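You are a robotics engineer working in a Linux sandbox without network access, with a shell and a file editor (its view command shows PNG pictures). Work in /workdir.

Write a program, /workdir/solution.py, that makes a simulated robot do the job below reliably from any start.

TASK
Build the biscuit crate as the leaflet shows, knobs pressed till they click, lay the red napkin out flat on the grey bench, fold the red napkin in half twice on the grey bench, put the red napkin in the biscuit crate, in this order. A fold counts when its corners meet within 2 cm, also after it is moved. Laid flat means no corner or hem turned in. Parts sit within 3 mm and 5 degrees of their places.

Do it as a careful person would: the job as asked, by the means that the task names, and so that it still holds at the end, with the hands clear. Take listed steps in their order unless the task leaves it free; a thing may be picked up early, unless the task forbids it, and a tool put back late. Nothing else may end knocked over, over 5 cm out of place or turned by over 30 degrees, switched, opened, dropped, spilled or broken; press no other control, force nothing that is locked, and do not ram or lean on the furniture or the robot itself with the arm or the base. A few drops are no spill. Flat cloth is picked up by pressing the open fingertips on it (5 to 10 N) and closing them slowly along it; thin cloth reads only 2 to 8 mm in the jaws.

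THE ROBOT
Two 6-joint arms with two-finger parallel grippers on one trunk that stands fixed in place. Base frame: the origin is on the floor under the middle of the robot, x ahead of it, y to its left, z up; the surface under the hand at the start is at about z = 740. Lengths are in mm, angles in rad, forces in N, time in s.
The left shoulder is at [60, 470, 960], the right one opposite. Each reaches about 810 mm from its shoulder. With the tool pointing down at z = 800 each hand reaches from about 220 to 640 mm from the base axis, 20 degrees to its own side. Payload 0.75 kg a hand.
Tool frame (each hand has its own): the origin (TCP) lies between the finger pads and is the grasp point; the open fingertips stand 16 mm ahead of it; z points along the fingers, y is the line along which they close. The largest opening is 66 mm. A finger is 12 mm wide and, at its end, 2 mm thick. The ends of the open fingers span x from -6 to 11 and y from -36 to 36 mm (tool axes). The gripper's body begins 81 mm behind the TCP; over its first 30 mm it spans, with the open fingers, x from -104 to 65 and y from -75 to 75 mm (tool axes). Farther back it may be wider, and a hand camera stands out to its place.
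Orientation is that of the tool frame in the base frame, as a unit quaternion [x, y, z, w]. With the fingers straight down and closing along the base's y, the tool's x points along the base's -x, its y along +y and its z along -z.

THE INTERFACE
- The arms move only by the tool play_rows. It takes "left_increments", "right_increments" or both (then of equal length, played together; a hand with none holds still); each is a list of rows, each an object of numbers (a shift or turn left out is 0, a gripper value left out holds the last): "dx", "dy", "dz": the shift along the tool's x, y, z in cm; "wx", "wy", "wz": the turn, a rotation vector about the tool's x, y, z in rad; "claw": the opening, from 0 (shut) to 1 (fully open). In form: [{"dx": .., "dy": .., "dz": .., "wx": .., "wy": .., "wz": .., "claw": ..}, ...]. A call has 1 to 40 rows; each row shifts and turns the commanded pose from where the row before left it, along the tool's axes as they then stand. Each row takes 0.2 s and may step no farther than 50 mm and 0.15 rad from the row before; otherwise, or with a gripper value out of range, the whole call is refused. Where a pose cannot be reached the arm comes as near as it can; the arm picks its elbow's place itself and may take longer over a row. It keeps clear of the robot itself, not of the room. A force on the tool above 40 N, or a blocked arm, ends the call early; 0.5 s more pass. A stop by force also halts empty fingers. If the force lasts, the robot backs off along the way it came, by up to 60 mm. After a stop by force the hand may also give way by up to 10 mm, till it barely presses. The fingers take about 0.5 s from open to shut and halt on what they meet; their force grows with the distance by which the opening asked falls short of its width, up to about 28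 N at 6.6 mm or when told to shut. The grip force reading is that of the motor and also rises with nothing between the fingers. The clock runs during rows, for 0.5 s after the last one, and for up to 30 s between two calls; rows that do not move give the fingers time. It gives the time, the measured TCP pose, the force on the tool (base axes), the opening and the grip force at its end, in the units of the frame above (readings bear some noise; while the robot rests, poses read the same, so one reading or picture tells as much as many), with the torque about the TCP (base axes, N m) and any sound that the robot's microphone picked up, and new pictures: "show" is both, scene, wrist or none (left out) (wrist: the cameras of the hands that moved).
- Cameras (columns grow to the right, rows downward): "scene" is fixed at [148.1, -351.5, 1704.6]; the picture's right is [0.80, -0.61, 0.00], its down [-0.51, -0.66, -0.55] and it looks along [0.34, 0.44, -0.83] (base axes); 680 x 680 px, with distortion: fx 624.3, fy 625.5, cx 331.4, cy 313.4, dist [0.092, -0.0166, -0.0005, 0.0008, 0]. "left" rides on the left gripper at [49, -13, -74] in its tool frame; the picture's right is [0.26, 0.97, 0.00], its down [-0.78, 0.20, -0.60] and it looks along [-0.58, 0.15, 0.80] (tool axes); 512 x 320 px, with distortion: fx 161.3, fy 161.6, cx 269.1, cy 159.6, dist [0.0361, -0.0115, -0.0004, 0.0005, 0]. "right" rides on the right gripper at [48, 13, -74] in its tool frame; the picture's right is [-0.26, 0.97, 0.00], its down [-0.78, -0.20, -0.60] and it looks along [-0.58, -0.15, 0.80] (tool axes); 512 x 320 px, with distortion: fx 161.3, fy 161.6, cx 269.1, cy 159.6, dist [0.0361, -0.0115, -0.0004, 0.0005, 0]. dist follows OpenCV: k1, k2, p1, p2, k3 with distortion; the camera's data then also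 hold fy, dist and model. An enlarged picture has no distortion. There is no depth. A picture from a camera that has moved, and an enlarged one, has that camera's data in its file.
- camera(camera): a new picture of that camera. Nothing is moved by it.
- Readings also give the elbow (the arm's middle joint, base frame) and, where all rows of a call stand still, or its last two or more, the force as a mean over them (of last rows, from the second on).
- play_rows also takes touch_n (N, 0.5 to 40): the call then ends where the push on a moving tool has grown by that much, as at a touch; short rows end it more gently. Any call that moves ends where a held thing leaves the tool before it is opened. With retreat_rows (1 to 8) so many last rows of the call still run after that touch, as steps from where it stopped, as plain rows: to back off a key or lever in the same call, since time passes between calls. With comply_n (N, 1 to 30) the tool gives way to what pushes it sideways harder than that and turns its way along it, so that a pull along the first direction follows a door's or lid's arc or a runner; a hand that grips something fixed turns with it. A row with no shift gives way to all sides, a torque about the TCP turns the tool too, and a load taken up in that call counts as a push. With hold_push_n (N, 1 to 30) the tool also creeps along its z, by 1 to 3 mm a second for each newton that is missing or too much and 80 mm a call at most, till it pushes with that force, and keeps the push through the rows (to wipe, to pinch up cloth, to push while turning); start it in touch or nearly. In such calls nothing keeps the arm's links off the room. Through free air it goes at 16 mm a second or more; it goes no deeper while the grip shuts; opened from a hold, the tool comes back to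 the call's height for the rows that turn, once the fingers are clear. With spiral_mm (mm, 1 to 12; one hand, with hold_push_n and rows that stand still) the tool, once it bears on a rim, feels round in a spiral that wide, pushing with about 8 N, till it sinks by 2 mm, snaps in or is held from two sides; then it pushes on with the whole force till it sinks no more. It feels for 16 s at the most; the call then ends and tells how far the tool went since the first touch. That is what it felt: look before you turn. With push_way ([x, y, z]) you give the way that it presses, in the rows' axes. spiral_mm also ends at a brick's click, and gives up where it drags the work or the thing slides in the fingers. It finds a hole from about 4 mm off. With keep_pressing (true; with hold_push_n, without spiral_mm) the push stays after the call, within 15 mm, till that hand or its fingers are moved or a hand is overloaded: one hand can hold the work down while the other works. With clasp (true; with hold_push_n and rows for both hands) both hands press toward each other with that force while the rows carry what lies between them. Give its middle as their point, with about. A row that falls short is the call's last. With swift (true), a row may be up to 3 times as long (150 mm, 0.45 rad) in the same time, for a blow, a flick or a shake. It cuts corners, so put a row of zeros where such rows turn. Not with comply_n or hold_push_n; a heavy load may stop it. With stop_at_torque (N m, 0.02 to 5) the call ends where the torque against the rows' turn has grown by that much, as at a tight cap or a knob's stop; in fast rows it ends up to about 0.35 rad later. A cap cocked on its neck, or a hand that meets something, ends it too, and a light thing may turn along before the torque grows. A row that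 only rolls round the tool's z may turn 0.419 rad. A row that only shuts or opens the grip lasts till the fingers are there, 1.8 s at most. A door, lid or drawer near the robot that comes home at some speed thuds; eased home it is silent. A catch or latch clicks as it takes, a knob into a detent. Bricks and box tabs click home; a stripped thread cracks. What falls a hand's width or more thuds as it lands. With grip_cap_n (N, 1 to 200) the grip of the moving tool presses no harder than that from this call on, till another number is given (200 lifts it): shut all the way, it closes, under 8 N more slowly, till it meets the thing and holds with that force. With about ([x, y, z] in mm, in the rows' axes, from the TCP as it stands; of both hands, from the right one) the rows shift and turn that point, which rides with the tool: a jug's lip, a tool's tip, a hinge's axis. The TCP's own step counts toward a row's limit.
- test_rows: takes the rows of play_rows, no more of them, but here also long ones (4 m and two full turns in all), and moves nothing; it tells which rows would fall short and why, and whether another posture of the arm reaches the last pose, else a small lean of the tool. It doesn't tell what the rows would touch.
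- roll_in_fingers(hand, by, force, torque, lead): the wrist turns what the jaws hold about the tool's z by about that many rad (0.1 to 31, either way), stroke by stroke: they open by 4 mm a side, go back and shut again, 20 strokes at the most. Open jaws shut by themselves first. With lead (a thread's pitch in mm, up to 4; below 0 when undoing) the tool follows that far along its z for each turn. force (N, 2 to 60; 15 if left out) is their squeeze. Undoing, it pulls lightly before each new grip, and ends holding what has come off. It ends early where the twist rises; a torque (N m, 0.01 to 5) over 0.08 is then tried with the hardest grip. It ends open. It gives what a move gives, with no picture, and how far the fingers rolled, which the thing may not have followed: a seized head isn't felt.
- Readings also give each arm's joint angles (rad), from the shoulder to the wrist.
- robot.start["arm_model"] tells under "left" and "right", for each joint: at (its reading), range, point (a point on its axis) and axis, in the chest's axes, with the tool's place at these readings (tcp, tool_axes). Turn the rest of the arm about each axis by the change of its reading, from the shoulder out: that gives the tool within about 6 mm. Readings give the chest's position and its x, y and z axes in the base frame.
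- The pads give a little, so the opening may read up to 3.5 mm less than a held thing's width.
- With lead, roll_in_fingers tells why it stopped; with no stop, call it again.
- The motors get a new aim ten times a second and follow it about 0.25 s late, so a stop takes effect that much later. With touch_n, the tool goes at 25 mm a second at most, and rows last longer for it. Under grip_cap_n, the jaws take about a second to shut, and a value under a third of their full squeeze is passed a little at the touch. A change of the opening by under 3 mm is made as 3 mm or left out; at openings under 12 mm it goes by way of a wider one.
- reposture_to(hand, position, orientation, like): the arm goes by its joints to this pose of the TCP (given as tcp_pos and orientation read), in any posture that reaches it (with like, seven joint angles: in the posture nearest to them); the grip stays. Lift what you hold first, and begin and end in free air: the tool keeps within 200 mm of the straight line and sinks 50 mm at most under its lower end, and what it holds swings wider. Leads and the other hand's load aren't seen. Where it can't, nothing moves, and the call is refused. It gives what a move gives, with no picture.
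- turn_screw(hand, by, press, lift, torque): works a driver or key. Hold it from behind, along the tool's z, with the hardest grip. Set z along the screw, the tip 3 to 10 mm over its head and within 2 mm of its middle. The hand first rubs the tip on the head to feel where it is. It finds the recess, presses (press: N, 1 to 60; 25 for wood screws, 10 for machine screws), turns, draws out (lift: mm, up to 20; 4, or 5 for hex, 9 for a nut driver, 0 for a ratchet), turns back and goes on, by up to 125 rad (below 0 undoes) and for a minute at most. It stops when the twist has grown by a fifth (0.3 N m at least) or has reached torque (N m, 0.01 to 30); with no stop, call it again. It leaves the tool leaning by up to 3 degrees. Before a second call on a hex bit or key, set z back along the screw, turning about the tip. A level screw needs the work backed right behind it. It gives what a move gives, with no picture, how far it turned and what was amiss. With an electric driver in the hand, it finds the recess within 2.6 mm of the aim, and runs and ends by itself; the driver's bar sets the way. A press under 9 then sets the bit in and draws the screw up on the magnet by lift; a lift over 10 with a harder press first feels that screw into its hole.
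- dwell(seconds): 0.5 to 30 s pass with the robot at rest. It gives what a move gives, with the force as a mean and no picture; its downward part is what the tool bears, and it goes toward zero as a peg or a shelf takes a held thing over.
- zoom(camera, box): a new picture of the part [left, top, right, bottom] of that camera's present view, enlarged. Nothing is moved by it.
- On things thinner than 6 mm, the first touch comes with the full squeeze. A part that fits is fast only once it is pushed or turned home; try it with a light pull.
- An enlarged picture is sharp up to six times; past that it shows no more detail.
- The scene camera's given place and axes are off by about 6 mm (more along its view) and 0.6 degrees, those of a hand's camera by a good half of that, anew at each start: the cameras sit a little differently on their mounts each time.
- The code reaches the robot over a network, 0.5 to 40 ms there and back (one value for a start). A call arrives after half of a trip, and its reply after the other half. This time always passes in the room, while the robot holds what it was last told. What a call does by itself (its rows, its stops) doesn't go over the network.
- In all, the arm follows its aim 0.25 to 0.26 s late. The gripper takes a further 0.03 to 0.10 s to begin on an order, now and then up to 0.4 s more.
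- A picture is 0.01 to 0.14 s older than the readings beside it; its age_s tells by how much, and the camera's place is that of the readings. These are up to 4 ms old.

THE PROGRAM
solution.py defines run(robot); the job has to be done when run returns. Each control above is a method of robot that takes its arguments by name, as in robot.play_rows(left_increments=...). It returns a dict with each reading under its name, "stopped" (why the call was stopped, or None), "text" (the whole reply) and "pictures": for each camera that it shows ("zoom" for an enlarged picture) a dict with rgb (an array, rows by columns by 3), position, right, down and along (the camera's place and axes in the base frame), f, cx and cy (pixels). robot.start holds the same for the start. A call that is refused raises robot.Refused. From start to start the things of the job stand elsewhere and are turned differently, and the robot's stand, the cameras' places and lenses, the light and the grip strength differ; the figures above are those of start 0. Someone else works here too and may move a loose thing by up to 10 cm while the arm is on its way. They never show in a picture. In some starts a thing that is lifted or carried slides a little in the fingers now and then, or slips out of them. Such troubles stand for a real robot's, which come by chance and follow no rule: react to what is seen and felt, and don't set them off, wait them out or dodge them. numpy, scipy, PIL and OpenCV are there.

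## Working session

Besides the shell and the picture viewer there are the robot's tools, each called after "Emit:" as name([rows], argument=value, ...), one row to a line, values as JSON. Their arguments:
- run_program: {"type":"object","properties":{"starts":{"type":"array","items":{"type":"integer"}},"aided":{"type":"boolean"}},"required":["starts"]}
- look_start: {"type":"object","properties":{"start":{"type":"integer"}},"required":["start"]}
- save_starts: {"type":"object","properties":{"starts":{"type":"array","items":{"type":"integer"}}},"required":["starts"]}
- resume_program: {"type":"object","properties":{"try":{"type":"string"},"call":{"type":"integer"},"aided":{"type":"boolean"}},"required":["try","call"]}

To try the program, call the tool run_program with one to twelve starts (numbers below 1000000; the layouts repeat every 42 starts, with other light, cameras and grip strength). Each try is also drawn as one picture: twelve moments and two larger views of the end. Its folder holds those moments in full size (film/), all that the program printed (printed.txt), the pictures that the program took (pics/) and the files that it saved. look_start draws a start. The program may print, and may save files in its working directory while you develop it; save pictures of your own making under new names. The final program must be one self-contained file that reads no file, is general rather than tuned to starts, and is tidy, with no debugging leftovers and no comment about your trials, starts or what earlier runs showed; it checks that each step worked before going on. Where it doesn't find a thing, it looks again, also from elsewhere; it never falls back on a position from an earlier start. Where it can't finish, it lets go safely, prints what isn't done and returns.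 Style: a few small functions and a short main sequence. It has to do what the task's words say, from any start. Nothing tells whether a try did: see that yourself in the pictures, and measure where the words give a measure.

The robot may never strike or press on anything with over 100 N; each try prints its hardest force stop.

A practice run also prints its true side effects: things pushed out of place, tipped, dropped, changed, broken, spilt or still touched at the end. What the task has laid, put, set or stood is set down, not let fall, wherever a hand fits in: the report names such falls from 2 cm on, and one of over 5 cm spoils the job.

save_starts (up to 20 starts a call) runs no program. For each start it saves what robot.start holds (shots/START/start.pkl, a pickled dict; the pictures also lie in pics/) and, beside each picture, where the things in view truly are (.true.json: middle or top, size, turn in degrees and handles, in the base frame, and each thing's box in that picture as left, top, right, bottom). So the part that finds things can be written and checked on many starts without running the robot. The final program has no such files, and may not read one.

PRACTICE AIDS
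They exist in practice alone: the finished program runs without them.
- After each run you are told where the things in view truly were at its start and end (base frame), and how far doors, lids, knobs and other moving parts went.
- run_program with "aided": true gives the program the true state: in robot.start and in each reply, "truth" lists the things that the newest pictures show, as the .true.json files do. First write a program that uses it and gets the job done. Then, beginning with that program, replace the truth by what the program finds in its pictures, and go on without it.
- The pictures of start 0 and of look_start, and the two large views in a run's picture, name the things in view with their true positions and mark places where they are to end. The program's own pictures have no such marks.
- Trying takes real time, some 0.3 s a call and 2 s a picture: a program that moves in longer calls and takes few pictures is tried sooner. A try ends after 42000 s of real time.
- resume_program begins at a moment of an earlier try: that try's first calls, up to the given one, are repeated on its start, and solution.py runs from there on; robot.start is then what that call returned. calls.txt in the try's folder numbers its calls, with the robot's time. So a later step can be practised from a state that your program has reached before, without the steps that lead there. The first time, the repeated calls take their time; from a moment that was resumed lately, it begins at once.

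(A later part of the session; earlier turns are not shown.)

```bash
cd /workdir; cat lib/m_hold.py
```

```text
# ---------------------------------------------------------------- holding the napkin
# A stance is a tool pose as six numbers that can be blended: the place of the fingertips,
# the hand's lean (a level rotation vector) and its turn about the upright (degrees).

TIPS = frame([3.75, 0, TIP])             # the middle of the fingers' ends, in the tool's frame
HOVER = BENCH + 115
BRINK = 256.0                            # fingertips are set down beyond this, clear of the bench's edge
LEANS = np.arange(-0.72, 0.73, 0.08)
DEPTH = 30.0                             # how much of a single hem a hand takes
GRIPS = {1: 2.0, 2: 2.3}                 # the opening that holds so many layers without creasing them


def side_of(arm):
    return 1 if arm.side == "left" else -1


def tipped(toward, angle):
    """The lean that takes the hand's body toward a level direction."""
    return angle * np.cross(Z, toward)[:2]


def posed(stance):
    return frame(stance[:3], rotation([*stance[3:5], 0]) @ pointing_down(stance[5])) @ inv(TIPS)


def within_roll(arm, point, yaw, limit=180):
    """The turn about the upright as the wrist has to reach it, with the hand at a point."""
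    waist = heading(point - arm.shoulder)
    return waist + np.clip(wrap(yaw - waist), -limit, limit)


def stance_of(arm):
    axes, point = arm.goal[:3, :3], (arm.goal @ TIPS)[:3, 3]
    lean = unit(np.cross(-Z, axes[:, 2])) * np.arccos(np.clip(-axes[2, 2], -1, 1))
    return np.r_[point, lean[:2], within_roll(arm, point, heading(-rotation(-lean) @ axes[:, 0]))]


def moved(stance, by):
    return stance + np.r_[by, 0, 0, 0]


def eased(arm, stance):
    """The stance with the hand leaning back toward its shoulder as far as the arm needs."""
    def effort(tilt):
        q = arm.posture(posed(stance + tilt * back))
        return np.inf if q is None else strain(q) + 3 * tilt ** 2
    back = np.r_[0, 0, 0, np.cross(level(heading(stance[:3] - arm.shoulder)), Z)]
    return stance + min(np.arange(0, 1.4, 0.06), key=effort) * back


def holding(arm, point, inward, lean=(0, 0)):
    """A stance with the fingertips at a point and the inner finger toward a heading."""
    return eased(arm, np.r_[point, lean, within_roll(arm, np.array(point), inward - 90 * arm.inner, 160)])


def at_height(arm, height):
    now = stance_of(arm)
    return eased(arm, moved(now, (BENCH + height - now[2]) * Z))


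def unblocked(arms):
    """After a stop: cloth that shifts in the fingers is no reason to break off, but anything else is."""
    arm = next(iter(arms))
    if "left the tool" not in arm.stopped:
        raise Failed("a hand has met something")
    return arm


def glide(routes, step=14.0, rest=1, width=None, **options):
    """Takes one or both hands through their stances, in step with each other."""
    paths = {arm: [stance_of(arm)] for arm in routes}
    for stops in zip(*routes.values()):
        changes = [np.abs(stop - path[-1]) for stop, path in zip(stops, paths.values())]
        count = 1 + int(max(max(np.linalg.norm(d[:3]) / step, np.hypot(*d[3:5]) / 0.08, d[5] / 6) for d in changes))
        for stop, path in zip(stops, paths.values()):
            path += list(np.linspace(path[-1], stop, count + 1)[1:])
    paths = {arm: [posed(s) for s in path[1:] + path[-1:] * rest] for arm, path in paths.items()}
    while not play(paths, width, **options):
        arm = unblocked(paths)
        done = np.argmin([np.linalg.norm(gap(arm.pose, T)[:3]) for T in paths[arm]])
        paths = {arm: path[done:] for arm, path in paths.items()}


def bear(arms, force):
    """Has the fingertips, which rest on something, press on it with this force."""
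    aims = {}
    for arm in arms:
        start, arm.goal = arm.aim, shifted(arm.goal, (arm.pose[2, 3] - arm.goal[2, 3]) * Z)
        arm.aims([arm.goal], False)
        step = gap(start, arm.leaning(-force * Z))
        aims[arm] = [nudged(start, k * step) for k in (0, 0.25, 0.5, 0.75, 1, 1)]
    send({arm: [arm.goal] for arm in arms}, aims)


def come_near(stances, width):
    glide({arm: [moved(stance, 12 * Z)] for arm, stance in stances.items()}, width=width)
    for arm in stances:
        arm.settle()


def touch(stances):
    """Sets the fingertips down afresh, wherever they stand."""
    glide({arm: [moved(stance_of(arm), max(stance[2] + 7 - stance_of(arm)[2], 0) * Z), moved(stance, 7 * Z), moved(stance, -5 * Z)]
           for arm, stance in stances.items()}, 3, 2)


def lift_off(arms, height, **options):
    for arm in arms:
        arm.trim = np.zeros(6)
    glide({arm: [moved(stance_of(arm), k ** 1.6 * height * Z) for k in np.linspace(0.2, 1, 6)] for arm in arms}, rest=0, **options)


def back_off(arms, height=100):
    glide({arm: [at_height(arm, max(height, stance_of(arm)[2] - BENCH))] for arm in arms}, 20, 0)


def footing(cell, arm, spot, inward, opening, inners=(1, -1), leans=LEANS, floor=0.0):
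    """The easiest way to set both fingertips on the bench round a spot, in line with a heading:
    its cost, the stance, and which finger is ahead."""
    hand, ways = hand_points(opening), [(np.inf, None, 0)]
    for inner, lean in itertools.product(inners, leans if spot[0] - abs(level(inward)[0]) * opening / 2 > BRINK else ()):
        stance = np.r_[spot[:2], BENCH + floor + 2 + 5 * abs(lean), lean * level(inward)[:2], within_roll(arm, spot, inward - 90 * inner)]
        cost = 4 * lean ** 2 + column(arm, posed(stance), HOVER)[0]
        clear = all(between_hands(shifted(posed(stance), up * Z), cell.other(arm).goal) > 8 for up in (0, 55, 115))
        if cost < ways[-1][0] and clear and cell.room_over(apply(posed(stance), hand[hand[:, 2] < -5])) > 8:
            ways.append((cost, stance, inner))
    return ways[-1]


def tilted(arm, stance, slope):
    """The stance with the inner fingertip raised and the outer one lowered."""
    return stance + np.r_[0, 0, 0, tipped(-arm.inner * level(stance[5] + 90), slope), 0]


def tip_height(arm, finger):
    """How high the inner (1) or the outer (-1) fingertip is."""
    return apply(arm.pose @ TIPS, finger * arm.inner * (arm.width / 2 + 1) * Y)[2]


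def straddle(stances, opening, layers):
    """Presses the outer fingertip of each hand on the bench and the inner one on the cloth, having felt how high each is.
    Gives how much higher the inner one is set."""
    come_near(stances, opening)
    touch({arm: tilted(arm, stance, (3 + 0.7 * layers) / opening) for arm, stance in stances.items()})
    bench = {arm: tip_height(arm, -1) for arm in stances}
    stances = {arm: moved(stance, (bench[arm] - BENCH) * Z) for arm, stance in stances.items()}
    touch({arm: tilted(arm, stance, (0.7 * layers - 2.5) / opening) for arm, stance in stances.items()})
    rises = {arm: np.clip(tip_height(arm, 1) - bench[arm] + (0.7 if layers == 1 else -0.25), 0, 7) for arm in stances}
    touch({arm: tilted(arm, stance, rises[arm] / opening) for arm, stance in stances.items()})
    bear(stances, {1: 6, 2: 14}[layers])
    log('  straddle', *[np.array([bench[a] - BENCH, rises[a] - 0.7, tip_height(a, -1) - bench[a], tip_height(a, 1) - bench[a]]) for a in stances])
    return rises


def set_jaws(arms, width, only=None):
    """Works the fingers, or only those of some hands, while the hands stay as they are.
    Cloth that shifts in the fingers may stop this and end the hands' push, which is then given again."""
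    goals, aims = {arm: [arm.goal] for arm in arms}, {arm: arm.aim for arm in arms}
    hold = lambda rows, jaws: send(goals, {arm: [arm.aim] + [aims[arm]] * rows for arm in arms}, width, jaws, grip_cap_n=200)
    jaws = list(arms if only is None else only)
    for _ in range(3):
        if not jaws or hold(1, jaws):
            return
        log('   jaws stopped', width, [arm.width for arm in arms])
        hold(2, [])
        jaws = [arm for arm in jaws if abs(arm.width - max(width, 2)) > 3]


def gather(rises, opening, layers):
    """Nearly shuts each hand with both fingertips kept down, while it drifts toward the inner one."""
    starts = {arm: (tilted(arm, stance_of(arm), -rise / opening), arm.trim) for arm, rise in rises.items()}
    drift, narrowest, last = (0.25, 0.55 * opening, 14) if layers == 1 else (0.5, 10, 7)
    pose = lambda arm, w: posed(moved(tilted(arm, starts[arm][0], rises[arm] / max(w, narrowest)),
                                      (opening - w) * drift * arm.inner * level(starts[arm][0][5] + 90)))
    for _ in range(4):
        widths = np.r_[np.arange(max(arm.width for arm in rises) - 4, last + 2, -4), last]
        for arm in rises:
            arm.trim = starts[arm][1]
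        if play({arm: [pose(arm, w) for w in widths] for arm in rises}, widths, False, grip_cap_n=200) or "force" in arm.stopped:
            return


def clamp(arms, width):
    """Shuts the hands on the cloth. A fold that stands across the jaws is let loose once, so that it tips over."""
    set_jaws(arms, width)
    log('  clamp', [(arm.width, arm.squeeze) for arm in arms])
    for arm in arms:
        if arm.width > max(width, 2) + 4:
            log('  JAM', arm.side, arm.width)
            set_jaws(arms, min(arm.width + 5, OPENING), [arm])
            set_jaws(arms, width, [arm])


def nip(stances, opening, layers):
    """Presses the open fingertips on the cloth and shuts them slowly, so that a ridge rises between them."""
    come_near(stances, opening)
    touch(stances)
    bear(stances, 6)
    for width in np.arange(opening - 4, 12, -4):
        set_jaws(stances, width)
    clamp(stances, GRIPS[layers])
    w = [arm.width for arm in stances] #D
    lift_off(stances, 30, grip_cap_n=2 + 3 * layers)
    log('  PINCHED', w, [arm.width for arm in stances], [arm.squeeze for arm in stances])


def scoop(cell, hems, depth=DEPTH, layers=1, inners=None, leans=None):
    """Takes the napkin by a place on its edge for each hand (given with the heading into the cloth): one finger pins it,
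    the other slides in over the bench and pushes the edge up against the first. False if an edge is not there."""
    opening = min(depth + 16, OPENING)

    def plan(arm, point, inners):
        inward = hems[arm][1]
        spot = point + (depth + 1 - opening / 2) * level(inward)
        cost, stance, arm.inner = footing(cell, arm, spot, inward, opening, inners, leans[arm] if leans else LEANS)
        log('  plan', arm.side, cost, stance, arm.inner)
        return stance

    stances = {arm: plan(arm, hems[arm][0], [inners[arm]] if inners else (1, -1)) for arm in hems}
    if any(stance is None for stance in stances.values()):
        return False
    for arm, stance in stances.items():
        swing_over(arm, posed(stance), HOVER)
    glide({arm: [moved(stance, 55 * Z)] for arm, stance in stances.items()}, 20, 2, OPENING)
    edges = {arm: look_with(cell, arm, hem[0], 60).edge(*hem) for arm, hem in hems.items()}
    log('  edges', *hems.values(), *edges.values())
    stances = {arm: None if edge is None else plan(arm, edge, [arm.inner]) for arm, edge in edges.items()}
    if any(stance is None for stance in stances.values()):
        back_off(hems)
        return False
    gather(straddle(stances, opening, layers), opening, layers)
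    peek(hems, 'g', 28)
    if layers == 1:
        clamp(hems, GRIPS[1])
    else:    # a tighter grip than is needed tangles the layers
        bear(hems, 6)
        clamp(hems, 3.9)
        set_jaws(hems, GRIPS[2], [arm for arm in hems if arm.squeeze < 1])
    w = [arm.width for arm in hems] #D
    lift_off(hems, 24, grip_cap_n=2 + 3 * layers)
    log('  SCOOPED', depth, w, [arm.width for arm in hems], [arm.squeeze for arm in hems])
    peek(hems, 'up')
    return True


def pluck(cell, arm, spot, floor=0.0):
    """Pinches the napkin up from above. False if the hand cannot get there."""
    ways = (footing(cell, arm, spot, inward, 34, floor=floor) for inward in cell.chance.uniform(0, 180, 4))
    _, stance, arm.inner = min(ways, key=lambda way: way[0])
    if stance is None:
        return False
    swing_over(arm, posed(stance), HOVER + 10 * floor)
    nip({arm: stance}, 34, 1)
    return True


def got_hold(*arms):
    """Whether each of the hands feels cloth between its fingers. If not, they let go."""
    if all(arm.squeeze > 0.25 for arm in arms):
        return True
    let_go(*arms)
    return False


def let_go(*arms):
    """Opens the hands just over the bench, so that what they hold springs out flat."""
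    if any(stance_of(arm)[2] > BENCH + 45 for arm in arms):
        glide({arm: [at_height(arm, 28)] for arm in arms}, 10)
    any(play({arm: [arm.goal] * 3 for arm in arms}, 60, grip_cap_n=200) for _ in range(2))
    back_off(arms)


def roll_out(arms, ahead, far, opening=50.0, clear=100):
    """Opens the hands low over the bench while the rear finger goes on toward a heading and tips the held hem over."""
    shares, paths = np.array([0.1, 0.25, 0.45, 0.7, 1, 1]), {}
    widths = 5 + (opening - 5) * np.minimum(1.5 * shares, 1)
    for arm in arms:
        front = arm.goal[:3, 1] * (arm.goal[:3, 1] @ level(ahead)) * [1, 1, 0]
        paths[arm] = [posed(eased(arm, moved(stance_of(arm), k * (far * level(ahead) + 6 * Z) + w / 2 * front))) for k, w in zip(shares, widths)]
    while not play(paths, widths, grip_cap_n=200):
        unblocked(arms)
        paths, widths = {arm: path[-3:] for arm, path in paths.items()}, widths[-3:]
    back_off(arms, clear)


def slide(routes, force=1.5):
    """Sets the shut fingertips of one or both hands on the napkin, and draws it along through their stances."""
    for arm, route in routes.items():
        swing_over(arm, posed(route[0]), HOVER)
    firsts = {arm: route[0] for arm, route in routes.items()}
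    come_near(firsts, 0)
    touch(firsts)
    bear(routes, force)
    glide({arm: [moved(stance, (stance_of(arm)[2] - route[0][2]) * Z) for stance in route[1:]] for arm, route in routes.items()}, 7)
    lift_off(routes, 40)
    back_off(routes)


def stroke(stances, hover=HOVER):
    """Smooths corners down, given a stance on the tip of each: the shut fingertips come out along the diagonal and sink on to the tip."""
    at = lambda arm, back, up: moved(stances[arm], back * arm.inner * level(stances[arm][5] + 90) + up * Z)
    for arm in stances:
        swing_over(arm, posed(at(arm, 42, 0)), hover)
    come_near({arm: at(arm, 42, 0) for arm in stances}, 0)
    glide({arm: [at(arm, back, up) for back, up in ((42, 6), (22, 4), (8, 1), (4, -2))] for arm in stances}, 5)
    lift_off(stances, 40)
    back_off(stances, hover - BENCH)
```

```bash
cd /workdir; grep -h "press look" runs/16[0-9]_start*/printed.txt runs/15[0-9]_start*/printed.txt 2>/dev/null | sort -k4 -n | head -30; ls runs/166_start104 | head; cat lg.sh
```

```text
ahead1269.pkl
built942.pkl
calls.txt
film
film.png
flat1129.pkl
h0092_look.jpg
h0977_look.jpg
h1007_look.jpg
h1030_look.jpg
#!/bin/bash
# lg.sh dir 'exclude regex'
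grep -vE "cal |plan|edges|errors|CHECKP${2:+|$2}" $1/log.txt | sed 's/play_rows stopped in//; s/; the commanded.*//; s/(the readings are from after the stop)//; s/np.float64//g; s/np.int64//g; s/array//g; s/\(\.[0-9]\)[0-9]\{4,\}/\1/g' | cut -c1-160
```

```bash
cd /workdir; cat lib/dev.py; cat tmp/vf.py; cat tmp/v2.py; cat exp/w3.py; cat tmp/pp.py; nproc
```

```text
import time, pickle, os
np.set_printoptions(precision=1, suppress=True, linewidth=200)
LOG = open('log.txt', 'w')
CLOCK = [0.0, 0]; SEEN = {}
def log(*a):
    print('%4.0f #%d' % tuple(CLOCK), *['%.2f' % x if isinstance(x, float) else x for x in a], file=LOG); LOG.flush()
class Spy:
    def __init__(s, robot): s.r = robot; s.start = robot.start; s.Refused = robot.Refused
    def __getattr__(s, n):
        f = getattr(s.r, n)
        def g(**k):
            CLOCK[1] += 1
            r = f(**k)
            if 'clock' in r: CLOCK[0] = r['clock']
            if P.get('jaws') and 'left_width' in r: log('      jaws', n, {a: b for a, b in k.items() if 'incr' not in a and n == 'play_rows'}, [np.round([row['claw'] * 66 for row in v if 'claw' in row][-2:], 1).tolist() for a, v in k.items() if 'incr' in a], r['left_width'], r['left_grasp_force'], '|', r['right_width'], r['right_grasp_force'])
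            for name in {t['name'] for t in r.get('truth', [])}:
                for c in [np.array(t['centre']) for t in r['truth'] if t['name'] == name and 'centre' in t and 'napkin' not in name]:
                    old = SEEN.setdefault(name, [])
                    if all(np.linalg.norm(c - o) > 12 for o in old):
                        old.append(c)
                        if c[2] < 800 and CLOCK[1] > 8: log('   TRUTH', name, c)
            if r.get('stopped'): log('   STOP', n, r['stopped'][:150])
            for l in r.get('text', '').split('\n'):
                if 'out of reach' in l: log('   SHORT', l[:200])
            for l in r.get('text', '').split('\n'):
                if 'sound' in l or 'hear' in l: log('   SOUND', l[:150])
            return r
        return g
def rep(a, tag=''):
    g = gap(a.goal, a.pose)
    log(tag, a.side[0], 'p', a.pose[:3, 3], 'err', g[:3], np.degrees(g[3:]), 'F', a.force, 'w', a.width)
def truths(robot, cam='scene'):
    return robot.camera(camera=cam).get('truth', [])
def truth(robot, name, cam='scene'):
    return [t for t in truths(robot, cam) if t['name'] == name]
def true_frame(t,z=740,dyaw=90):
    return frame([*t['centre'][:2],z],turn(Z,t['yaw']+dyaw))
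def deg(g): return np.r_[g[:3], np.degrees(g[3:])]
def draw(name, views, things, others=()):
    ims=[]
    for pic, eye in views:
        im = pic.rgb.copy()
        for t in things:
            pts,px,n,free=visible_edges(t,list(things)+[o for o in others if o not in things],pic,eye.T,False)
            for p,f in zip(px,free):
                x,y=p.astype(int); im[y:y+2,x:x+2]=(0,255,255) if f else (0,0,255)
        k=400/im.shape[0]
        ims.append(cv2.resize(im,None,fx=k,fy=k,interpolation=cv2.INTER_AREA if k<1 else cv2.INTER_CUBIC))
    cv2.imwrite('v%04d_%s.jpg' % (CLOCK[1], name), np.hstack(ims)[..., ::-1])
def checkpoint(cell, name):
    import copy
    r = cell.robot
    for o in (cell, cell.scene, *cell.arms, *[a.camera for a in cell.arms]): o.robot = None
    shapes = {id(globals()[n]): n for n in ('BASE', 'RAIL', 'RED', 'CREAM', 'GREEN', 'KNOB', 'RACK')}
    state = dict(call=CLOCK[1], end=cell.bench_end, scene_eye=cell.scene_eye, things=[(t.T, shapes[id(t.shape)], cell.built.get(t)) for t in cell.things],
                 arms=[{k: v for k, v in a.__dict__.items() if k not in ('camera', 'robot', 'holding')} for a in cell.arms], start=r.start)
    for o in (cell, cell.scene, *cell.arms, *[a.camera for a in cell.arms]): o.robot = r
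    pickle.dump(state, open('%s%d.pkl' % (name, CLOCK[1]), 'wb')); log('CHECKPOINT', name)
def restore(robot, path, call=None):
    state = pickle.load(open(path, 'rb')); now = robot.start
    robot.start = state['start']; CLOCK[1] = call or state['call']
    cell = Cell(robot); cell.scene_eye = state['scene_eye']; cell.bench_end = state.get('end', -np.inf)
    for a, d in zip(cell.arms, state['arms']): a.__dict__.update(d)
    if call:
        now = robot.dwell(seconds=0.5)
        for a in cell.arms:
            a.read(now); a.goal, a.q, a.aim, a.at, a.trim = a.pose, a.joints, a.told(a.joints), a.joints, np.zeros(6)
    for T, n, place in state['things']:
        t = Guess(T, globals()[n]); cell.things.append(t)
        if place is not None: cell.built[t] = place
        if n == 'BASE': cell.base = t
        if n == 'RACK': cell.rack = t
    return cell
def draw_look(look, middle, half, name='look', marks=()):
    h = half * 1.15; n = 330 if half > 120 else 200
    xs = middle[0] + np.linspace(h, -h, n); ys = middle[1] + np.linspace(h, -h, n)
    P = np.stack(np.broadcast_arrays(xs[:, None], ys[None, :], 741.), -1)
    im = cv2.remap(look.picture.rgb, (look.picture.project(P, look.eye) - 0.5).astype(np.float32), None, cv2.INTER_LINEAR)
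    px = lambda p: (int((middle[1] + h - p[1]) * (n - 1) / (2 * h)), int((middle[0] + h - p[0]) * (n - 1) / (2 * h)))
    for T in marks:
        if np.ndim(T) == 1: cv2.circle(im, px(T), 3, (0, 0, 255), 1)
        else:
            for d in (X, Y): cv2.line(im, px(T[:3, 3]), px(apply(T, 30 * d)), (0, 0, 255), 1)
    cv2.imwrite(('v%04d_%s.jpg' if half > 120 or PEEK[0] else 'h%04d_%s.jpg') % (CLOCK[1], name), im[..., ::-1])
    p = look.picture
    if not marks: pickle.dump(dict(rgb=p.rgb, f=p.f, centre=p.centre, eye=look.eye, white=p.white, middle=middle, half=half), open('v%04d_%s.pkl' % (CLOCK[1], name), 'wb'))
def snap(arm, at, tag, half=55):
    pic = arm.camera.shoot(arm.camera.box_round(np.asarray(at) + block([-half, half], [-half, half], [0, 25]), arm.eye(arm.joints), 0))
    cv2.imwrite('p%04d_%s.jpg' % (CLOCK[1], tag), pic.rgb[..., ::-1])
ORACLE = [None]
def gaps(robot, tag, layers=0, cam='scene'):
    t = nap(robot, tag, cam); ORACLE[0] = None
    if t:
        C = np.array(t['own_corners']); C[:, 2] = np.maximum(C[:, 2], 740)
        g = [round(float(np.linalg.norm(C[i] - C[j]))) for i, j in ((0, 1), (0, 2), (0, 3), (1, 2), (1, 3), (2, 3))]
        log('      gaps', tag, g)
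        if layers > 1 and P.get('oracle'): ORACLE[0] = (sorted(g)[1] if layers == 2 else max(g)) <= P['oracle']
def nap(robot, tag='', cam='scene'):
    if 'truth' not in robot.start: return
    r = robot.camera(camera=cam)
    if tag in ('hang2', 'end') or tag[:1] == '!': cv2.imwrite('v%04d_s_%s.jpg' % (CLOCK[1], tag), np.asarray(r['pictures'][cam]['rgb'])[..., ::-1])
    for t in r.get('truth', []):
        if 'napkin' in t['name']:
            log('   NAP', tag, np.array(t['own_corners']).astype(int).tolist(), t['lies_open'], t['top_z']); return t
PEEK = [False]; P = {}
def peek(arms, tag, half=40):
    if PEEK[0]:
        for a in arms: snap(a, stance_of(a)[:3] - 8 * Z, tag + a.side[0], half); rep(a, '    ' + tag)
def next_params():
    import json
    todo = json.load(open('/workdir/tmp/params.json')); json.dump(todo[1:], open('/workdir/tmp/params.json', 'w'))
    P.update(todo[0]); log('PARAMS', todo[0])
def zoomed(cell, at, tag, half=200):
    pic = cell.scene.shoot(cell.scene.box_round(np.asarray(at) + block([-half, half], [-half, half], [0]), cell.scene_eye, 0))
    cv2.imwrite('p%04d_%s.jpg' % (CLOCK[1], tag), pic.rgb[..., ::-1])
def trace(cell, tag):
    F = cell.base.T @ frame(FLOOR * Z, turn(Z, 45)); arm = cell.right
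    t = nap(cell.robot, tag, 'left')
    if t: log('TRACE', apply(inv(F), (arm.pose @ TIPS)[:3, 3]).round(), apply(inv(F), np.array(t['own_corners']))[[3, 0, 1, 2]].round().astype(int).tolist())
    if PEEK[0]: snap(cell.left, apply(F, [60, 0, 60]), tag, 130)
import sys,glob,re; sys.path.insert(0,'/workdir')
argv=sys.argv; sys.argv=sys.argv[:1]
__name__='x'; exec(open('tmp/xc.py').read()); exec(open('tmp/ic.py').read())
def feats(look):
    places=look.squares(0.42)
    if len(places)<8: return 'few',np.zeros((250,250,3),np.uint8)
    numbers,steps=grid_of(places); bends=places-numbers@steps
    off=np.linalg.norm(bends-np.median(bends,0),axis=1); regular=len(np.unique(numbers[off<9],axis=0))
    corners=look.box(); ex=np.sort(np.linalg.norm(corners-np.roll(corners,1,axis=0),axis=1))-SIDE/2
    places=look.squares(0.7)
    if len(places)<5: return 'few',np.zeros((250,250,3),np.uint8)
    h=wrap(heading(steps[0]),90)
    c=places[np.argmax(places@level(h-45)[:2])]
    local=patch(np.eye(4),62); res=[]
    for twist in range(-12,13,3):
        T=frame([*c,741],turn(Z,h-90+twist)); dye=sample(look.dye,apply(T,local))
        for ends in itertools.product((25.25,32.25),repeat=2):
            uv=[np.where(e<30,e-local[...,i],SIDE-e+local[...,i]) for i,e in enumerate(ends)]
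            pat=cv2.GaussianBlur(weave(*uv),(0,0),1.0); beyond=local[...,:2]-ends
            w=(beyond.max(-1)<0)&(local[...,:2].min(-1)>-20)
            res.append((np.sqrt(((dye-pat)[w]**2).mean())-0.0015*(sum(ends)-50.5),ends,beyond,dye,twist))
    d,ends,beyond,dye,twist=min(res,key=lambda r:r[0])
    near=(dye>0.25)&(local[...,:2].min(-1)>-5)
    reach=np.percentile(beyond[near],99.5,axis=0)
    im=cv2.cvtColor(cv2.resize(np.uint8(255*dye),(250,250),interpolation=cv2.INTER_NEAREST),8)
    cv2.rectangle(im,(0,0),tuple(int(125+e*2.01) for e in ends),(0,0,255),1)
    return 'n %d reg %d bend %s box %s differs %.2f ends %s tw %d reach %s'%(len(places),regular,np.sort(off)[-4:].round(),ex.round(),d,np.round(ends),twist,reach.round()),im
rows=[]
if argv[1]!='-':
  for f,d,look,C,g,g2 in xcases(argv[1]):
    t,im=feats(look); rows.append((g,'%s %2.0f %2.0f %s'%(f[9:22],g,g2,t),im))
if len(argv)>2:
  last=None
  for d,tag,f,C,g in cases(argv[2].split(','),argv[3].split(',')):
    n=int(f[-13:-9]); skip=tag=='laid4' and last and last[0]==d and n-last[1]<110; last=d,n
    if skip: continue
    look,dd=load_look(f,FLOOR+3 if tag in("in","stroked") else 0); t,im=feats(look)
    rows.append((g,'%s %s %s %2.0f %2.0f %s'%(d,tag[:2],f[-13:-9],g,np.linalg.norm((C[:,None]-C)[...,:2],axis=2).max(),t),im))
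rows.sort(key=lambda r:r[0]); ims=[]
for i,r in enumerate(rows):
    print(i,r[1]); cv2.putText(r[2],'%d: %.0f'%(i,r[0]),(3,240),0,0.6,(0,255,255),1); ims.append(r[2])
while len(ims)%6: ims.append(ims[0]*0)
cv2.imwrite('tmp/m.jpg',np.vstack([np.hstack(ims[i:i+6]) for i in range(0,len(ims),6)]))
import sys; sys.path.insert(0,'/workdir'); sys.argv=sys.argv[:1]
exec(open('tmp/ic.py').read())
log=lambda *a:None
rows=[]
for d,tag,f,C,g in cases('158_*,159_*,16[0-5]_*'.split(','),['in','stroked']):
    look,dd=load_look(f,FLOOR+3); rows.append((round(g),tag[:2],bool(neat(look,4) and corners_meet(look,16,(7,11)))))
print(sorted(rows))


def run(robot):
    robot = Spy(robot); next_params()
    cell = restore(robot, '/workdir/runs/' + P['from'], P.get('call')); L, R = cell.arms
    cell.room_over = relief(cell.things)
    try:
        exec(open("/workdir/exp/" + P["do"]).read(), {**globals(), **locals()})
    except Failed as e:
        log('FAILED', e); print('FAILED', e)
import json,sys
base=json.loads(sys.argv[1]); json.dump([{**base,**json.loads(a)} for a in sys.argv[2:]],open('/workdir/tmp/params.json','w'))
2
```

```bash
cd /workdir; grep "press look" runs/1[4-6][0-9]_start*/log.txt 2>/dev/null | sort -k5 -n | head -24 | cut -c1-120; grep -E "press|NO CLICK|STOP| peg " runs/166_start104/log.txt | head -60 | cut -c1-220
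```

```text
runs/158_start45/log.txt: 472 #461   press look 0.39 [1.9 1.1 0. ]
runs/158_start45/log.txt: 490 #476   press look 0.32 [2.  0.9 0. ]
runs/158_start45/log.txt: 508 #491   press look 0.02 [0.4 0.4 0. ]
runs/158_start45/log.txt: 599 #558   press look 0.00 [0. 0. 0.]
runs/158_start45/log.txt: 608 #564   press look 0.00 [0. 0. 0.]
runs/158_start45/log.txt: 616 #570   press look 0.00 [0. 0. 0.]
runs/158_start45/log.txt: 677 #618   press look 0.61 [ 0.7 -2.1  0. ]
runs/158_start45/log.txt: 699 #634   press look 0.61 [ 1.  -2.7  0. ]
runs/158_start45/log.txt: 720 #650   press look 0.61 [ 1.2 -2.8  0. ]
runs/158_start45/log.txt: 792 #705   press look 0.00 [0. 0. 0.]
runs/158_start45/log.txt: 797 #711   press look 0.00 [0. 0. 0.]
runs/158_start45/log.txt: 802 #717   press look 0.00 [0. 0. 0.]
runs/158_start47/log.txt: 485 #466   press look 0.82 [ 2.8 -0.1  0. ]
runs/158_start47/log.txt: 711 #640   press look 0.69 [0.9 1.8 0.1]
runs/158_start47/log.txt: 794 #703   press look 0.81 [2.6 2.3 0. ]
runs/158_start47/log.txt: 857 #754   press look 0.92 [-0.1  2.5  0. ]
runs/158_start50/log.txt: 407 #410   press look 0.87 [-0.5 -0.1  0. ]
runs/158_start50/log.txt: 463 #456   press look 0.73 [-0.7 -0.3  0. ]
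runs/158_start56/log.txt: 393 #403   press look 0.86 [-0.  -0.2  0. ]
runs/158_start56/log.txt: 497 #488   press look 0.56 [0.7 0.5 0. ]
runs/158_start56/log.txt: 636 #601   press look 0.75 [ 0.9 -0.9  0. ]
runs/158_start56/log.txt: 706 #653   press look 0.73 [0.4 0.5 0.1]
runs/158_start61/log.txt: 451 #444   press look 0.85 [1.1 0.5 0. ]
runs/158_start61/log.txt: 525 #500   press look 0.90 [ 1.  -0.5  0.1]
 426 #407   peg 0.51 [0.68, 0.89] moved [-0.1 -0.4  0.  -1.1  0.1  0. ] off [-1.  -0.7 21.8] axis [1.2 1.2] err [ 0.2  0.6 -1.8] F [-11.3   2.8   4.3]
 429 #411   peg 0.56 [0.75, 0.91] moved [ 0.  -0.3  0.  -1.3  0.   0. ] off [-0.3 -0.5 15.1] axis [0.4 2.5] err [-0.2  0.3 -1. ] F [0.4 0.2 2.9]
 433 #414   peg 0.82 [0.84, 0.9] moved [ 0.2  0.4  0.4  0.7 -1.8  0. ] off [ 1.  -3.2 10. ] axis [-2.  -0.1] err [ 0.7 -3.3  8.5] F [-15.    3.5  11.8]
 439 #417   peg 0.87 [0.85, 0.9] moved [-0.4  0.8  0.7  2.8 -0.1  0. ] off [ 3.2 -4.1 10. ] axis [-0.6 -1.9] err [ 3.3 -4.5  8.1] F [-7.3  0.8  9.8]
 445 #423   peg 0.50 [0.21, 0.39] moved [-0.1  0.1  0.   0.3  0.1  0. ] off [ 0.4  0.7 26.7] axis [-1.7 -2.7] err [0.8 0.2 0.8] F [-9.7  2.5  3.2]
 448 #427   peg 0.52 [0.3, 0.48] moved [ 0.1 -0.1  0.7  0.8  0.1  0. ] off [ 0.3  0.1 19.4] axis [ 0.4 -2.6] err [ 0.2  0.1 -0.2] F [-11.5   2.2   4.3]
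 453 #430   peg 0.38 [0.41, 0.47] moved [ 0.  -0.   0.  -0.1 -0.   0. ] off [-0.  -0.3  3.2] axis [-0.3  1.9] err [ 0.  -0.3  3.1] F [-12.3   2.4   7.5]
 457 #433 press plan 0.16 left [ 0.1 -0.  -1. ] [0.5 0.9 0. ]
 464 #440   press look 0.17 [-0.  -1.5  0. ]
 465 #441 press plan 0.16 left [ 0.1 -0.  -1. ] [0.5 0.9 0. ]
 470 #446   press look 0.16 [ 0.4 -1.5  0. ]
 471 #447 press plan 0.16 left [ 0.1 -0.  -1. ] [0.5 0.9 0. ]
 475 #452   press look 0.24 [ 0.2 -1.7  0. ]
 476 #453 NO CLICK
 512 #478   peg 0.95 [0.13, 0.1] moved [-0.7 -0.8 -1.1 -0.4  0.1  0. ] off [-1.3 -1.7 23.6] axis [0.3 0.2] err [-0.5 -1.  -0.3] F [ 0.6 -2.3  4. ]
 570 #515   peg 0.52 [0.52, 0.67] moved [ 0.1 -0.2 -0.1 -0.5 -0.5 -0. ] off [ 3.6 -1.3 23.3] axis [-6.   0.8] err [ 1.5 -0.7  1.9] F [-3.5  2.7  7.1]
 574 #519   peg 0.64 [0.48, 0.68] moved [ 0.4 -0.3  0.2 -0.9 -0.7 -0. ] off [ 2.1 -0.1 17.4] axis [-1.3  0.9] err [1.5 0.2 1.2] F [-4.3  1.3  5.8]
 577 #522   peg 0.80 [0.48, 0.68] moved [-1.3  0.3  0.8  2.7  3.8 -0. ] off [-0.  -4.2  9.9] axis [ 2.7 -1.3] err [ 0.9 -3.9  7.8] F [-7.3  0.3 15.9]
 583 #525   peg 0.74 [0.47, 0.66] moved [-0.6  1.3 -0.   4.1  1.9 -0.3] off [ 1.4 -3.7  8.9] axis [ 5.8 -4.9] err [ 2.9 -4.7  5.9] F [-2.9 -3.1 10.6]
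 589 #531   peg 0.85 [0.41, 0.64] moved [-2.1  2.8  2.   6.9  6.2 -0. ] off [-4.1  3.3 26.5] axis [ 6.4 -7. ] err [-1.9  0.4 -0.5] F [-1.8 -1.5  4.9]
 594 #535   peg 0.77 [0.49, 0.66] moved [-0.2  0.9 -0.2  2.7  0.4  0. ] off [ 0.5  1.1 17.6] axis [ 0.1 -2.6] err [0.7 0.2 1.8] F [-4.3  1.5  7.1]
 597 #536    STOP play_rows stopped in row 12 (left hand): the force on the tool passed its limit at 40 N (the readings are from after the stop); the commanded pose is now the me
 597 #538   peg 0.80 [0.52, 0.64] moved [-0.   0.1  0.1 -0.1 -0.  -0. ] off [ 5.8 -2.7 21. ] axis [-2.   1.8] err [0. 0. 0.] F [ 0.7 -1.   1.7]
 603 #541   peg 0.75 [0.51, 0.63] moved [-0.3  0.   0.  -0.2 -0.1 -0. ] off [ 7.9 -2.9 21.2] axis [-2.2  1.8] err [ 2.2 -0.2  0.2] F [ 2.1 -1.4  4.8]
 608 #547   peg 0.79 [0.38, 0.57] moved [-0.1 -0.   0.6 -0.  -0.1 -0. ] off [-1.4  1.4 24.2] axis [ 0.5 -0.4] err [-1.2  1.3 -1.3] F [-3.5  1.3  8.2]
 611 #551   peg 0.73 [0.42, 0.62] moved [ 0.1  0.9 -0.5 -0.5  0.   0. ] off [ 0.2  0.7 16.2] axis [0.3 0.6] err [ 0.2 -0.1  0.7] F [-4.2  0.3 10.3]
 614 #552    STOP play_rows stopped in row 9 (left hand): the force on the tool passed its limit at 40 N (the readings are from after the stop); the commanded pose is now the mea
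 614 #554   peg 0.74 [0.43, 0.61] moved [-0.2 -0.1  0.   0.5  0.   0. ] off [ 0.4 -1.8 16.3] axis [-0.1  0.3] err [0. 0. 0.] F [-1.4  2.   6.6]
 620 #557   peg 0.74 [0.46, 0.6] moved [-0.1  0.  -0.1  0.9  0.   0. ] off [ 1.1 -3.7 16.9] axis [-0.5  0.1] err [ 0.4 -1.9  0.7] F [-3.   0.   5.8]
 625 #563   peg 0.50 [0.26, 0.35] moved [ 0.  -0.1  0.1 -0.2 -0.  -0. ] off [-0.3 -2.9 26.4] axis [-0.2  0.7] err [-0.5 -1.  -0.1] F [-5.   1.9  6.8]
 629 #567   peg 0.51 [0.33, 0.4] moved [ 0.  0.  0.  0. -0. -0.] off [ 1.5  0.9 16.9] axis [ 0.2 -0.6] err [0.3 0.5 1. ] F [-4.9  1.4  6.8]
 631 #568    STOP play_rows stopped in row 9 (left hand): the force on the tool passed its limit at 40 N (the readings are from after the stop); the commanded pose is now the mea
 631 #570   peg 0.48 [0.31, 0.36] moved [-0.  -0.  -0.1  0.1  0.   0. ] off [ 0.9 -3.  18. ] axis [-0.9  0.4] err [0. 0. 0.] F [-1.4  2.5  9. ]
 638 #573   peg 0.49 [0.23, 0.35] moved [-0.3 -0.1 -0.2  0.3  0.1  0. ] off [ 2.  -4.3 19. ] axis [-1.2  0.8] err [ 1.2 -1.1  0.9] F [-2.5  0.3  8.7]
 643 #579   peg 0.48 [0.29, 0.36] moved [-0.  -0.  -0.   0.1 -0.  -0. ] off [-0.9  0.1 25.4] axis [0.3 0. ] err [ 0.1 -0.1  0.7] F [-4.7  0.9  7.8]
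 646 #583   peg 0.47 [0.33, 0.39] moved [ 0.  -0.2 -0.3  0.4  0.   0. ] off [ 1.3  0.6 15.3] axis [-0.1 -0.7] err [ 0.7  0.5 -0.3] F [-4.9  2.3  8.6]
 649 #584    STOP play_rows stopped in row 8 (left hand): the force on the tool passed its limit at 40 N (the readings are from after the stop); the commanded pose is now the mea
 649 #586   peg 0.49 [0.29, 0.37] moved [-0.  -0.  -0.   0.1 -0.   0. ] off [ 1.4 -1.6 18.6] axis [-0.4  0.8] err [0. 0. 0.] F [-1.4  1.9  8.2]
 655 #589   peg 0.52 [0.33, 0.34] moved [ 0.  -0.1  0.1 -0.2 -0.  -0. ] off [ 1.9 -3.6 20.1] axis [-0.1  1.2] err [ 1.3 -0.9  0.3] F [-4.5  1.7 11.7]
 704 #617    STOP play_rows stopped in row 7 (left hand): the force on the tool passed its limit at 45 N (the readings are from after the stop); the commanded pose is now the mea
 754 #656   peg 0.88 [0.06, 0.02] moved [ 1.4 -1.9 -1.4  0.   0.1 -0. ] off [ 1.  -2.2 23.8] axis [0.  0.1] err [-0.4 -0.3  0.2] F [ 0.6 -0.5  3.3]
 811 #695   peg 0.71 [0.89, 0.72] moved [-1.2 -0.3 -2.2 -0.8 -1.3 -0. ] off [-1.4 -0.2 21.6] axis [-1.8  1. ] err [-0.4  0.2 -1.2] F [ 0.9 -1.3  3.5]
 813 #699   peg 0.75 [0.86, 0.69] moved [-0.1 -0.2 -0.1 -0.2 -0.  -0. ] off [ 0.6  0.2 15.5] axis [-0.1  0.1] err [ 0.5  0.4 -0.4] F [-8.5 10.   2.7]
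 817 #702   peg 0.75 [0.86, 0.73] moved [-0.  -0.  -0.2 -0.3 -0.1  0. ] off [ 0.6 -0.3  2. ] axis [-0.1  0.5] err [ 0.6 -0.2  1.2] F [ 2.  -1.3  6.7]
 821 #705 press plan 0.34 left [ 0.  -0.1 -1. ] [0.9 0.5 0. ]
 826 #710   press look 0.77 [ 2.  -0.6  0. ]
 920 #778   peg 0.58 [0.46, 0.64] moved [ 0.  -0.1 -0.  -0.4 -0.2 -0. ] off [-1.3 -4.  23.7] axis [-0.4 -1.8] err [-0.3 -2.7  0.8] F [ 1.5 -1.2  3.6]
 923 #782   peg 0.53 [0.5, 0.68] moved [ 0.   0.   0.   0.1 -0.3 -0. ] off [-1.6  0.9 14.6] axis [-2.9 -3.5] err [-1.8  0.7 -2. ] F [ 0.8 -0.4  2.4]
 928 #785   peg 0.66 [0.65, 0.69] moved [-0.2  0.7  0.   1.1  3.1 -0. ] off [ 1.6  0.6 10.1] axis [ 2.9 -0.7] err [1.7 0.1 9.2] F [-4.5  3.4 17.4]
 934 #788   peg 0.64 [0.66, 0.7] moved [-0.3 -0.7  0.1 -2.2  1.5  0.3] off [ 1.4 -1.2  9.9] axis [7.4 1.5] err [ 2.9 -0.8  7.2] F [-1.7 -0.6 16.5]
 940 #794   peg 0.69 [0.55, 0.67] moved [-1.9  0.2  0.1  0.9  5.5 -0. ] off [ 0.1  1.9 27.1] axis [ 5.8 -0.9] err [1.7 0.2 0.5] F [ 0.6 -1.8  3.6]
 944 #798   peg 0.61 [0.5, 0.65] moved [-0.   0.   0.   0.2  0.2 -0. ] off [ 0.8 -0.3 15.9] axis [0.8 0.2] err [ 1.  -0.2 -0.4] F [0.6 0.  4. ]
 948 #801   peg 0.63 [0.5, 0.7] moved [-0.2 -0.7 -0.3 -2.8  0.5  0. ] off [-0.1 -0.5  1.5] axis [0.5 2.6] err [0.1 0.1 0.8] F [-0.2  1.2  4.4]
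 952 #804 press plan 0.00 left [ 0.  0. -1.] [0.7 0.7 0. ]
 957 #809   press look 0.84 [ 0.7 -1.1  0. ]
1009 #852   peg 0.48 [0.35, 0.56] moved [-0.8 -0.6 -0.4 -0.3 -0.3 -0. ] off [-3.  -1.5 22.2] axis [ 1.1 -1.1] err [-0.  -0.4 -2.7] F [-0.8  1.2  3.5]
1013 #856   peg 0.51 [0.38, 0.55] moved [0. 0. 0. 0. 0. 0.] off [-0.5  2.2 12.1] axis [ 0.1 -0.3] err [-0.2  2.3 -3.6] F [-8.4  5.7  2.4]
1016 #859   peg 0.64 [0.21, 0.58] moved [-0.4 -0.2 -0.6  1.2  0.7  0. ] off [ 2.8 -1.7 10. ] axis [ 0.6 -2. ] err [ 2.9 -1.6  9.6] F [ 1.4 -0.8 10. ]
1023 #862   peg 0.80 [0.17, 0.61] moved [-0.9 -0.4 -0.5  0.6  0.3  0. ] off [ 2.  -1.9  9.6] axis [ 1.2 -5.4] err [ 3.  -2.6  9.1] F [ 3.1 -2.4  8.8]
1029 #868   peg 0.57 [0.53, 0.69] moved [-0.1  0.1  0.   0.5  0.2  0. ] off [ 1.5  3.2 25.5] axis [ 1.4 -5.3] err [1.6 1.7 0.4] F [ 0.6 -0.9  3.9]
```

```bash
cd /workdir; ./lg.sh runs/166_start93 | sed -n 20,110p
```

```text
 121 #124    best fit [0.75]
 121 #124 crate 0 0.75 [1.1 0.8 1.9]
 121 #124   dragged [-4.6 -2.6 -1.9] [ 8.2 -9.6 -6.6]
 125 #128    best fit [0.8]
 125 #128 crate 0 0.80 [-0.8 -0.1  0. ]
 125 #128 move [-3.7 -2.6 -1.9]
 125 #128 == part cream 1 0
 129 #132 take 0.76 [ 0.8  1.2  0.  -0.   0.   0.2]
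 133 #134 shut l p [470.7 336.2 805.9] err [ 0.9 -0.1  0.9] [-0.3 -0.1 -0.1] F [ 6.8 -2.7  8. ] w 5.20
 136 #136 lifted l p [469.4 338.3 929.8] err [-0.4  1.9 -0.2] [0.3 0.2 0.4] F [-2.   1.6 -6.4] w 5.20
 143 #145   watch 0.72 0.81 part [-0.1  2.7 -2.   0.2 -0.  -0.3] base [ 0.3 -0.3 -0.1] err [ 0.4  0.2 -2.8] F [ 5.9 -3.6  3.4]
 143 #145    misfit 93.60 [ 3.3  0.2 88.3  3.3 -0.3 89.3]
 148 #151   watch 0.69 0.81 part [-0.1  0.2 -0.2  0.1  0.   0.1] base [-0.   0.1 -0. ] err [-0.5  1.1 -1.3] F [-1.8  1.2  2.4]
 148 #151    misfit 56.60 [ 1.5  0.1 54.4  1.5  0.9 55.8]
 152 #156   watch 0.47 0.80 part [-0.  -1.8 -0.5 -3.5  0.3 -0.2] base [-0.   0.3 -0. ] err [0.7 1.7 0.6] F [1.  2.6 4.8]
 152 #156    misfit in [-0.3 -0.3 47.8 -0.7 -1.2 33.7]
 159 #161   watch 0.46 0.79 part [ 0.1 -2.4 -0.2 -3.6 -0.1  0.2] base [-0.1 -0.4 -0.2] err [ 0.5  2.5 -5.6] F [2.  0.6 2.6]
 159 #161    misfit wiggled [ 0.1 -0.5 47.8 -1.5 -0.2 20.9]
 166 #168   watch 0.73 0.80 part [ 0.1 -0.7  0.5 -0.1 -0.4 -0.1] base [-0.4 -0.3  0. ] err [ 0.5 -0.7 12.4] F [-10.3   8.3  -5.5]
 166 #168    misfit 93.60 [ -1.7  -1.  107.8  -1.7  -2.4 105.2]
 171 #174    best fit [0.68]
 171 #174   watch 0.70 0.81 part [ 0.  -1.1  0.4 -0.  -0.1 -0.1] base [ 0.4 -0.3 -0. ] err [ 0.7  3.7 -7.3] F [ 8.4 -2.2  4.7]
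 171 #174    misfit 56.60 [-1.5  0.3 64.8 -3.7 -0.3 33.5]
 171 #174 RETRY <lambda> the left arm cannot reach [517.  68. 849.]
 175 #176    TRUTH cream arched side [513.  59. 753.]
 184 #185    best fit [0.0, 0.0, 0.0, 0.0, 0.0, 0.0]
 184 #185 find part 0.00 [466.2 335.3 748. ] [-0. -0.  1.]
 187 #189    best fit [0.02, 0.04, 0.05, 0.04, 0.02, 0.11]
 187 #189 find part 0.11 [516.9  70.6 749.2] [-0.5  0.   0.9]
 190 #193    best fit [0.06, 0.07, 0.08, 0.53, 0.0]
 190 #193 find part 0.53 [427.1 198.6 746.2] [-0.  -1.  -0.1]
 190 #193 RETRY <lambda> a side or a rail has fallen over
 197 #202    best fit [0.0, 0.0, 0.0, 0.0, 0.0, 0.0]
 197 #202 find part 0.00 [466.2 335.3 748. ] [-0. -0.  1.]
 200 #206    best fit [0.02, 0.04, 0.05, 0.03, 0.02, 0.12]
 200 #206 find part 0.12 [517.5  71.4 748.7] [-0.5 -0.   0.9]
 203 #210    best fit [0.06, 0.09, 0.08, 0.52, 0.0]
 203 #210 find part 0.52 [426.7 198.7 746. ] [-0.  -1.  -0.1]
 203 #210 RETRY <lambda> a side or a rail has fallen over
 211 #219    best fit [0.0, 0.0, 0.0, 0.0, 0.0, 0.0]
 211 #219 find part 0.00 [466.2 335.3 748. ] [-0. -0.  1.]
 214 #223    best fit [0.02, 0.04, 0.05, 0.03, 0.03, 0.1]
 214 #223 find part 0.10 [517.6  71.5 748.7] [-0.5  0.   0.9]
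 216 #227    best fit [0.06, 0.09, 0.07, 0.51, 0.0]
 216 #227 find part 0.51 [427.1 198.8 746. ] [-0.  -1.  -0.1]
 216 #227 RETRY <lambda> a side or a rail has fallen over
 216 #227 BUILD FAILED a side or a rail has fallen over
 226 #236    NAP aside [[639, -312, 741], [632, -325, 797], [635, -471, 749], [695, -338, 744]] 0.24 797.00
 226 #236 in lane 0.00 26329.50
 228 #238    best fit [0.79]
 228 #238 crate 0 0.79 [ 1.9 -0.8 -0.1]
 228 #238 move [ -25.9 -474.9   -1.3]
 231 #241    best fit [0.79]
 231 #241 crate 0 0.79 [0.3 0.1 0. ]
 235 #243 post r p [284.  -38.7 784.4] err [-1.9  0.  -0.6] [ 0.1 -0.1  0.1] F [-0.3  1.6  6.4] w 21.60
 244 #244    TRUTH crate base [ 348. -284.  780.]
 244 #244    TRUTH cream arched side [ 451. -232.  754.]
 246 #245    TRUTH crate base [ 342. -341.  779.]
 246 #245    TRUTH cream arched side [ 439. -274.  753.]
 246 #245    STOP  row 8 (right hand): the held thing left the tool
 249 #247    best fit [0.09, 0.08, 0.08, 0.06, 0.05, 0.07, 0.11, 0.06, 0.07]
 249 #247 crate 0 0.11 [14.9  0.3  1. ]
 249 #250    best fit [0.55, 0.44, 0.55, 0.55, 0.18, 0.55, 0.54, 0.16, 0.21]
 249 #250 crate 1 0.55 [-1.8  4.4 -1.5]
 249 #250   dragged [ 37.  -60.  -28.5] [3.2 0.6 0.5]
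 255 #254    best fit [0.69]
 255 #254 crate 0 0.69 [ 1.4  1.9 -0.1]
 255 #254 move [ 35.6 -61.8 -28.4]
 258 #257    best fit [0.7]
 258 #257 crate 0 0.70 [0.1 0.1 0. ]
 262 #259 post r p [ 288.7 -493.7  784.6] err [ 0.8 -0.4 -0.4] [-0.1 -0.3  0.5] F [-0.7  1.4  2.8] w 21.60
 266 #260    TRUTH crate base [ 346. -369.  779.]
 266 #260    TRUTH cream arched side [ 445. -307.  753.]
 266 #261    best fit [0.08, 0.07, 0.07, 0.07, 0.07, 0.08, 0.11, 0.09, 0.12]
 266 #261 crate 0 0.12 [13.2 15.6  0.1]
 266 #264    best fit [0.64]
 266 #264 crate 1 0.64 [-2.6  1.3  0.1]
 266 #264   dragged [ 33.  -30.9 -18.1] [ 5.9  1.8 -6.2]
 269 #265    TRUTH crate base [ 396. -393.  779.]
 269 #265    TRUTH cream arched side [ 510. -364.  753.]
 269 #266    best fit [0.12, 0.09, 0.11, 0.11, 0.11, 0.12, 0.08, 0.11, 0.1]
 269 #266 crate 0 0.12 [-16.6  15.6  -0.7]
 269 #269    best fit [0.54, 0.53, 0.54, 0.53, 0.53, 0.54, 0.54, 0.53, 0.54]
 269 #269 crate 1 0.54 [-2.1  2.7 -0.5]
 269 #269   dragged [-16.7  -7.5   0.5] [-8.2 -0.2  0.2]
 273 #270    TRUTH crate base [ 385. -401.  779.]
 273 #270    TRUTH cream arched side [ 499. -370.  753.]
 273 #271    best fit [0.09, 0.1, 0.12, 0.09, 0.1, 0.14, 0.09, 0.07, 0.08]
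 273 #271 crate 0 0.14 [-16.9  15.4   0. ]
 273 #274    best fit [0.53, 0.53, 0.53, 0.53, 0.53, 0.53, 0.53, 0.53, 0.54]
 273 #274 crate 1 0.54 [-2.3  1.2 -0.3]
```

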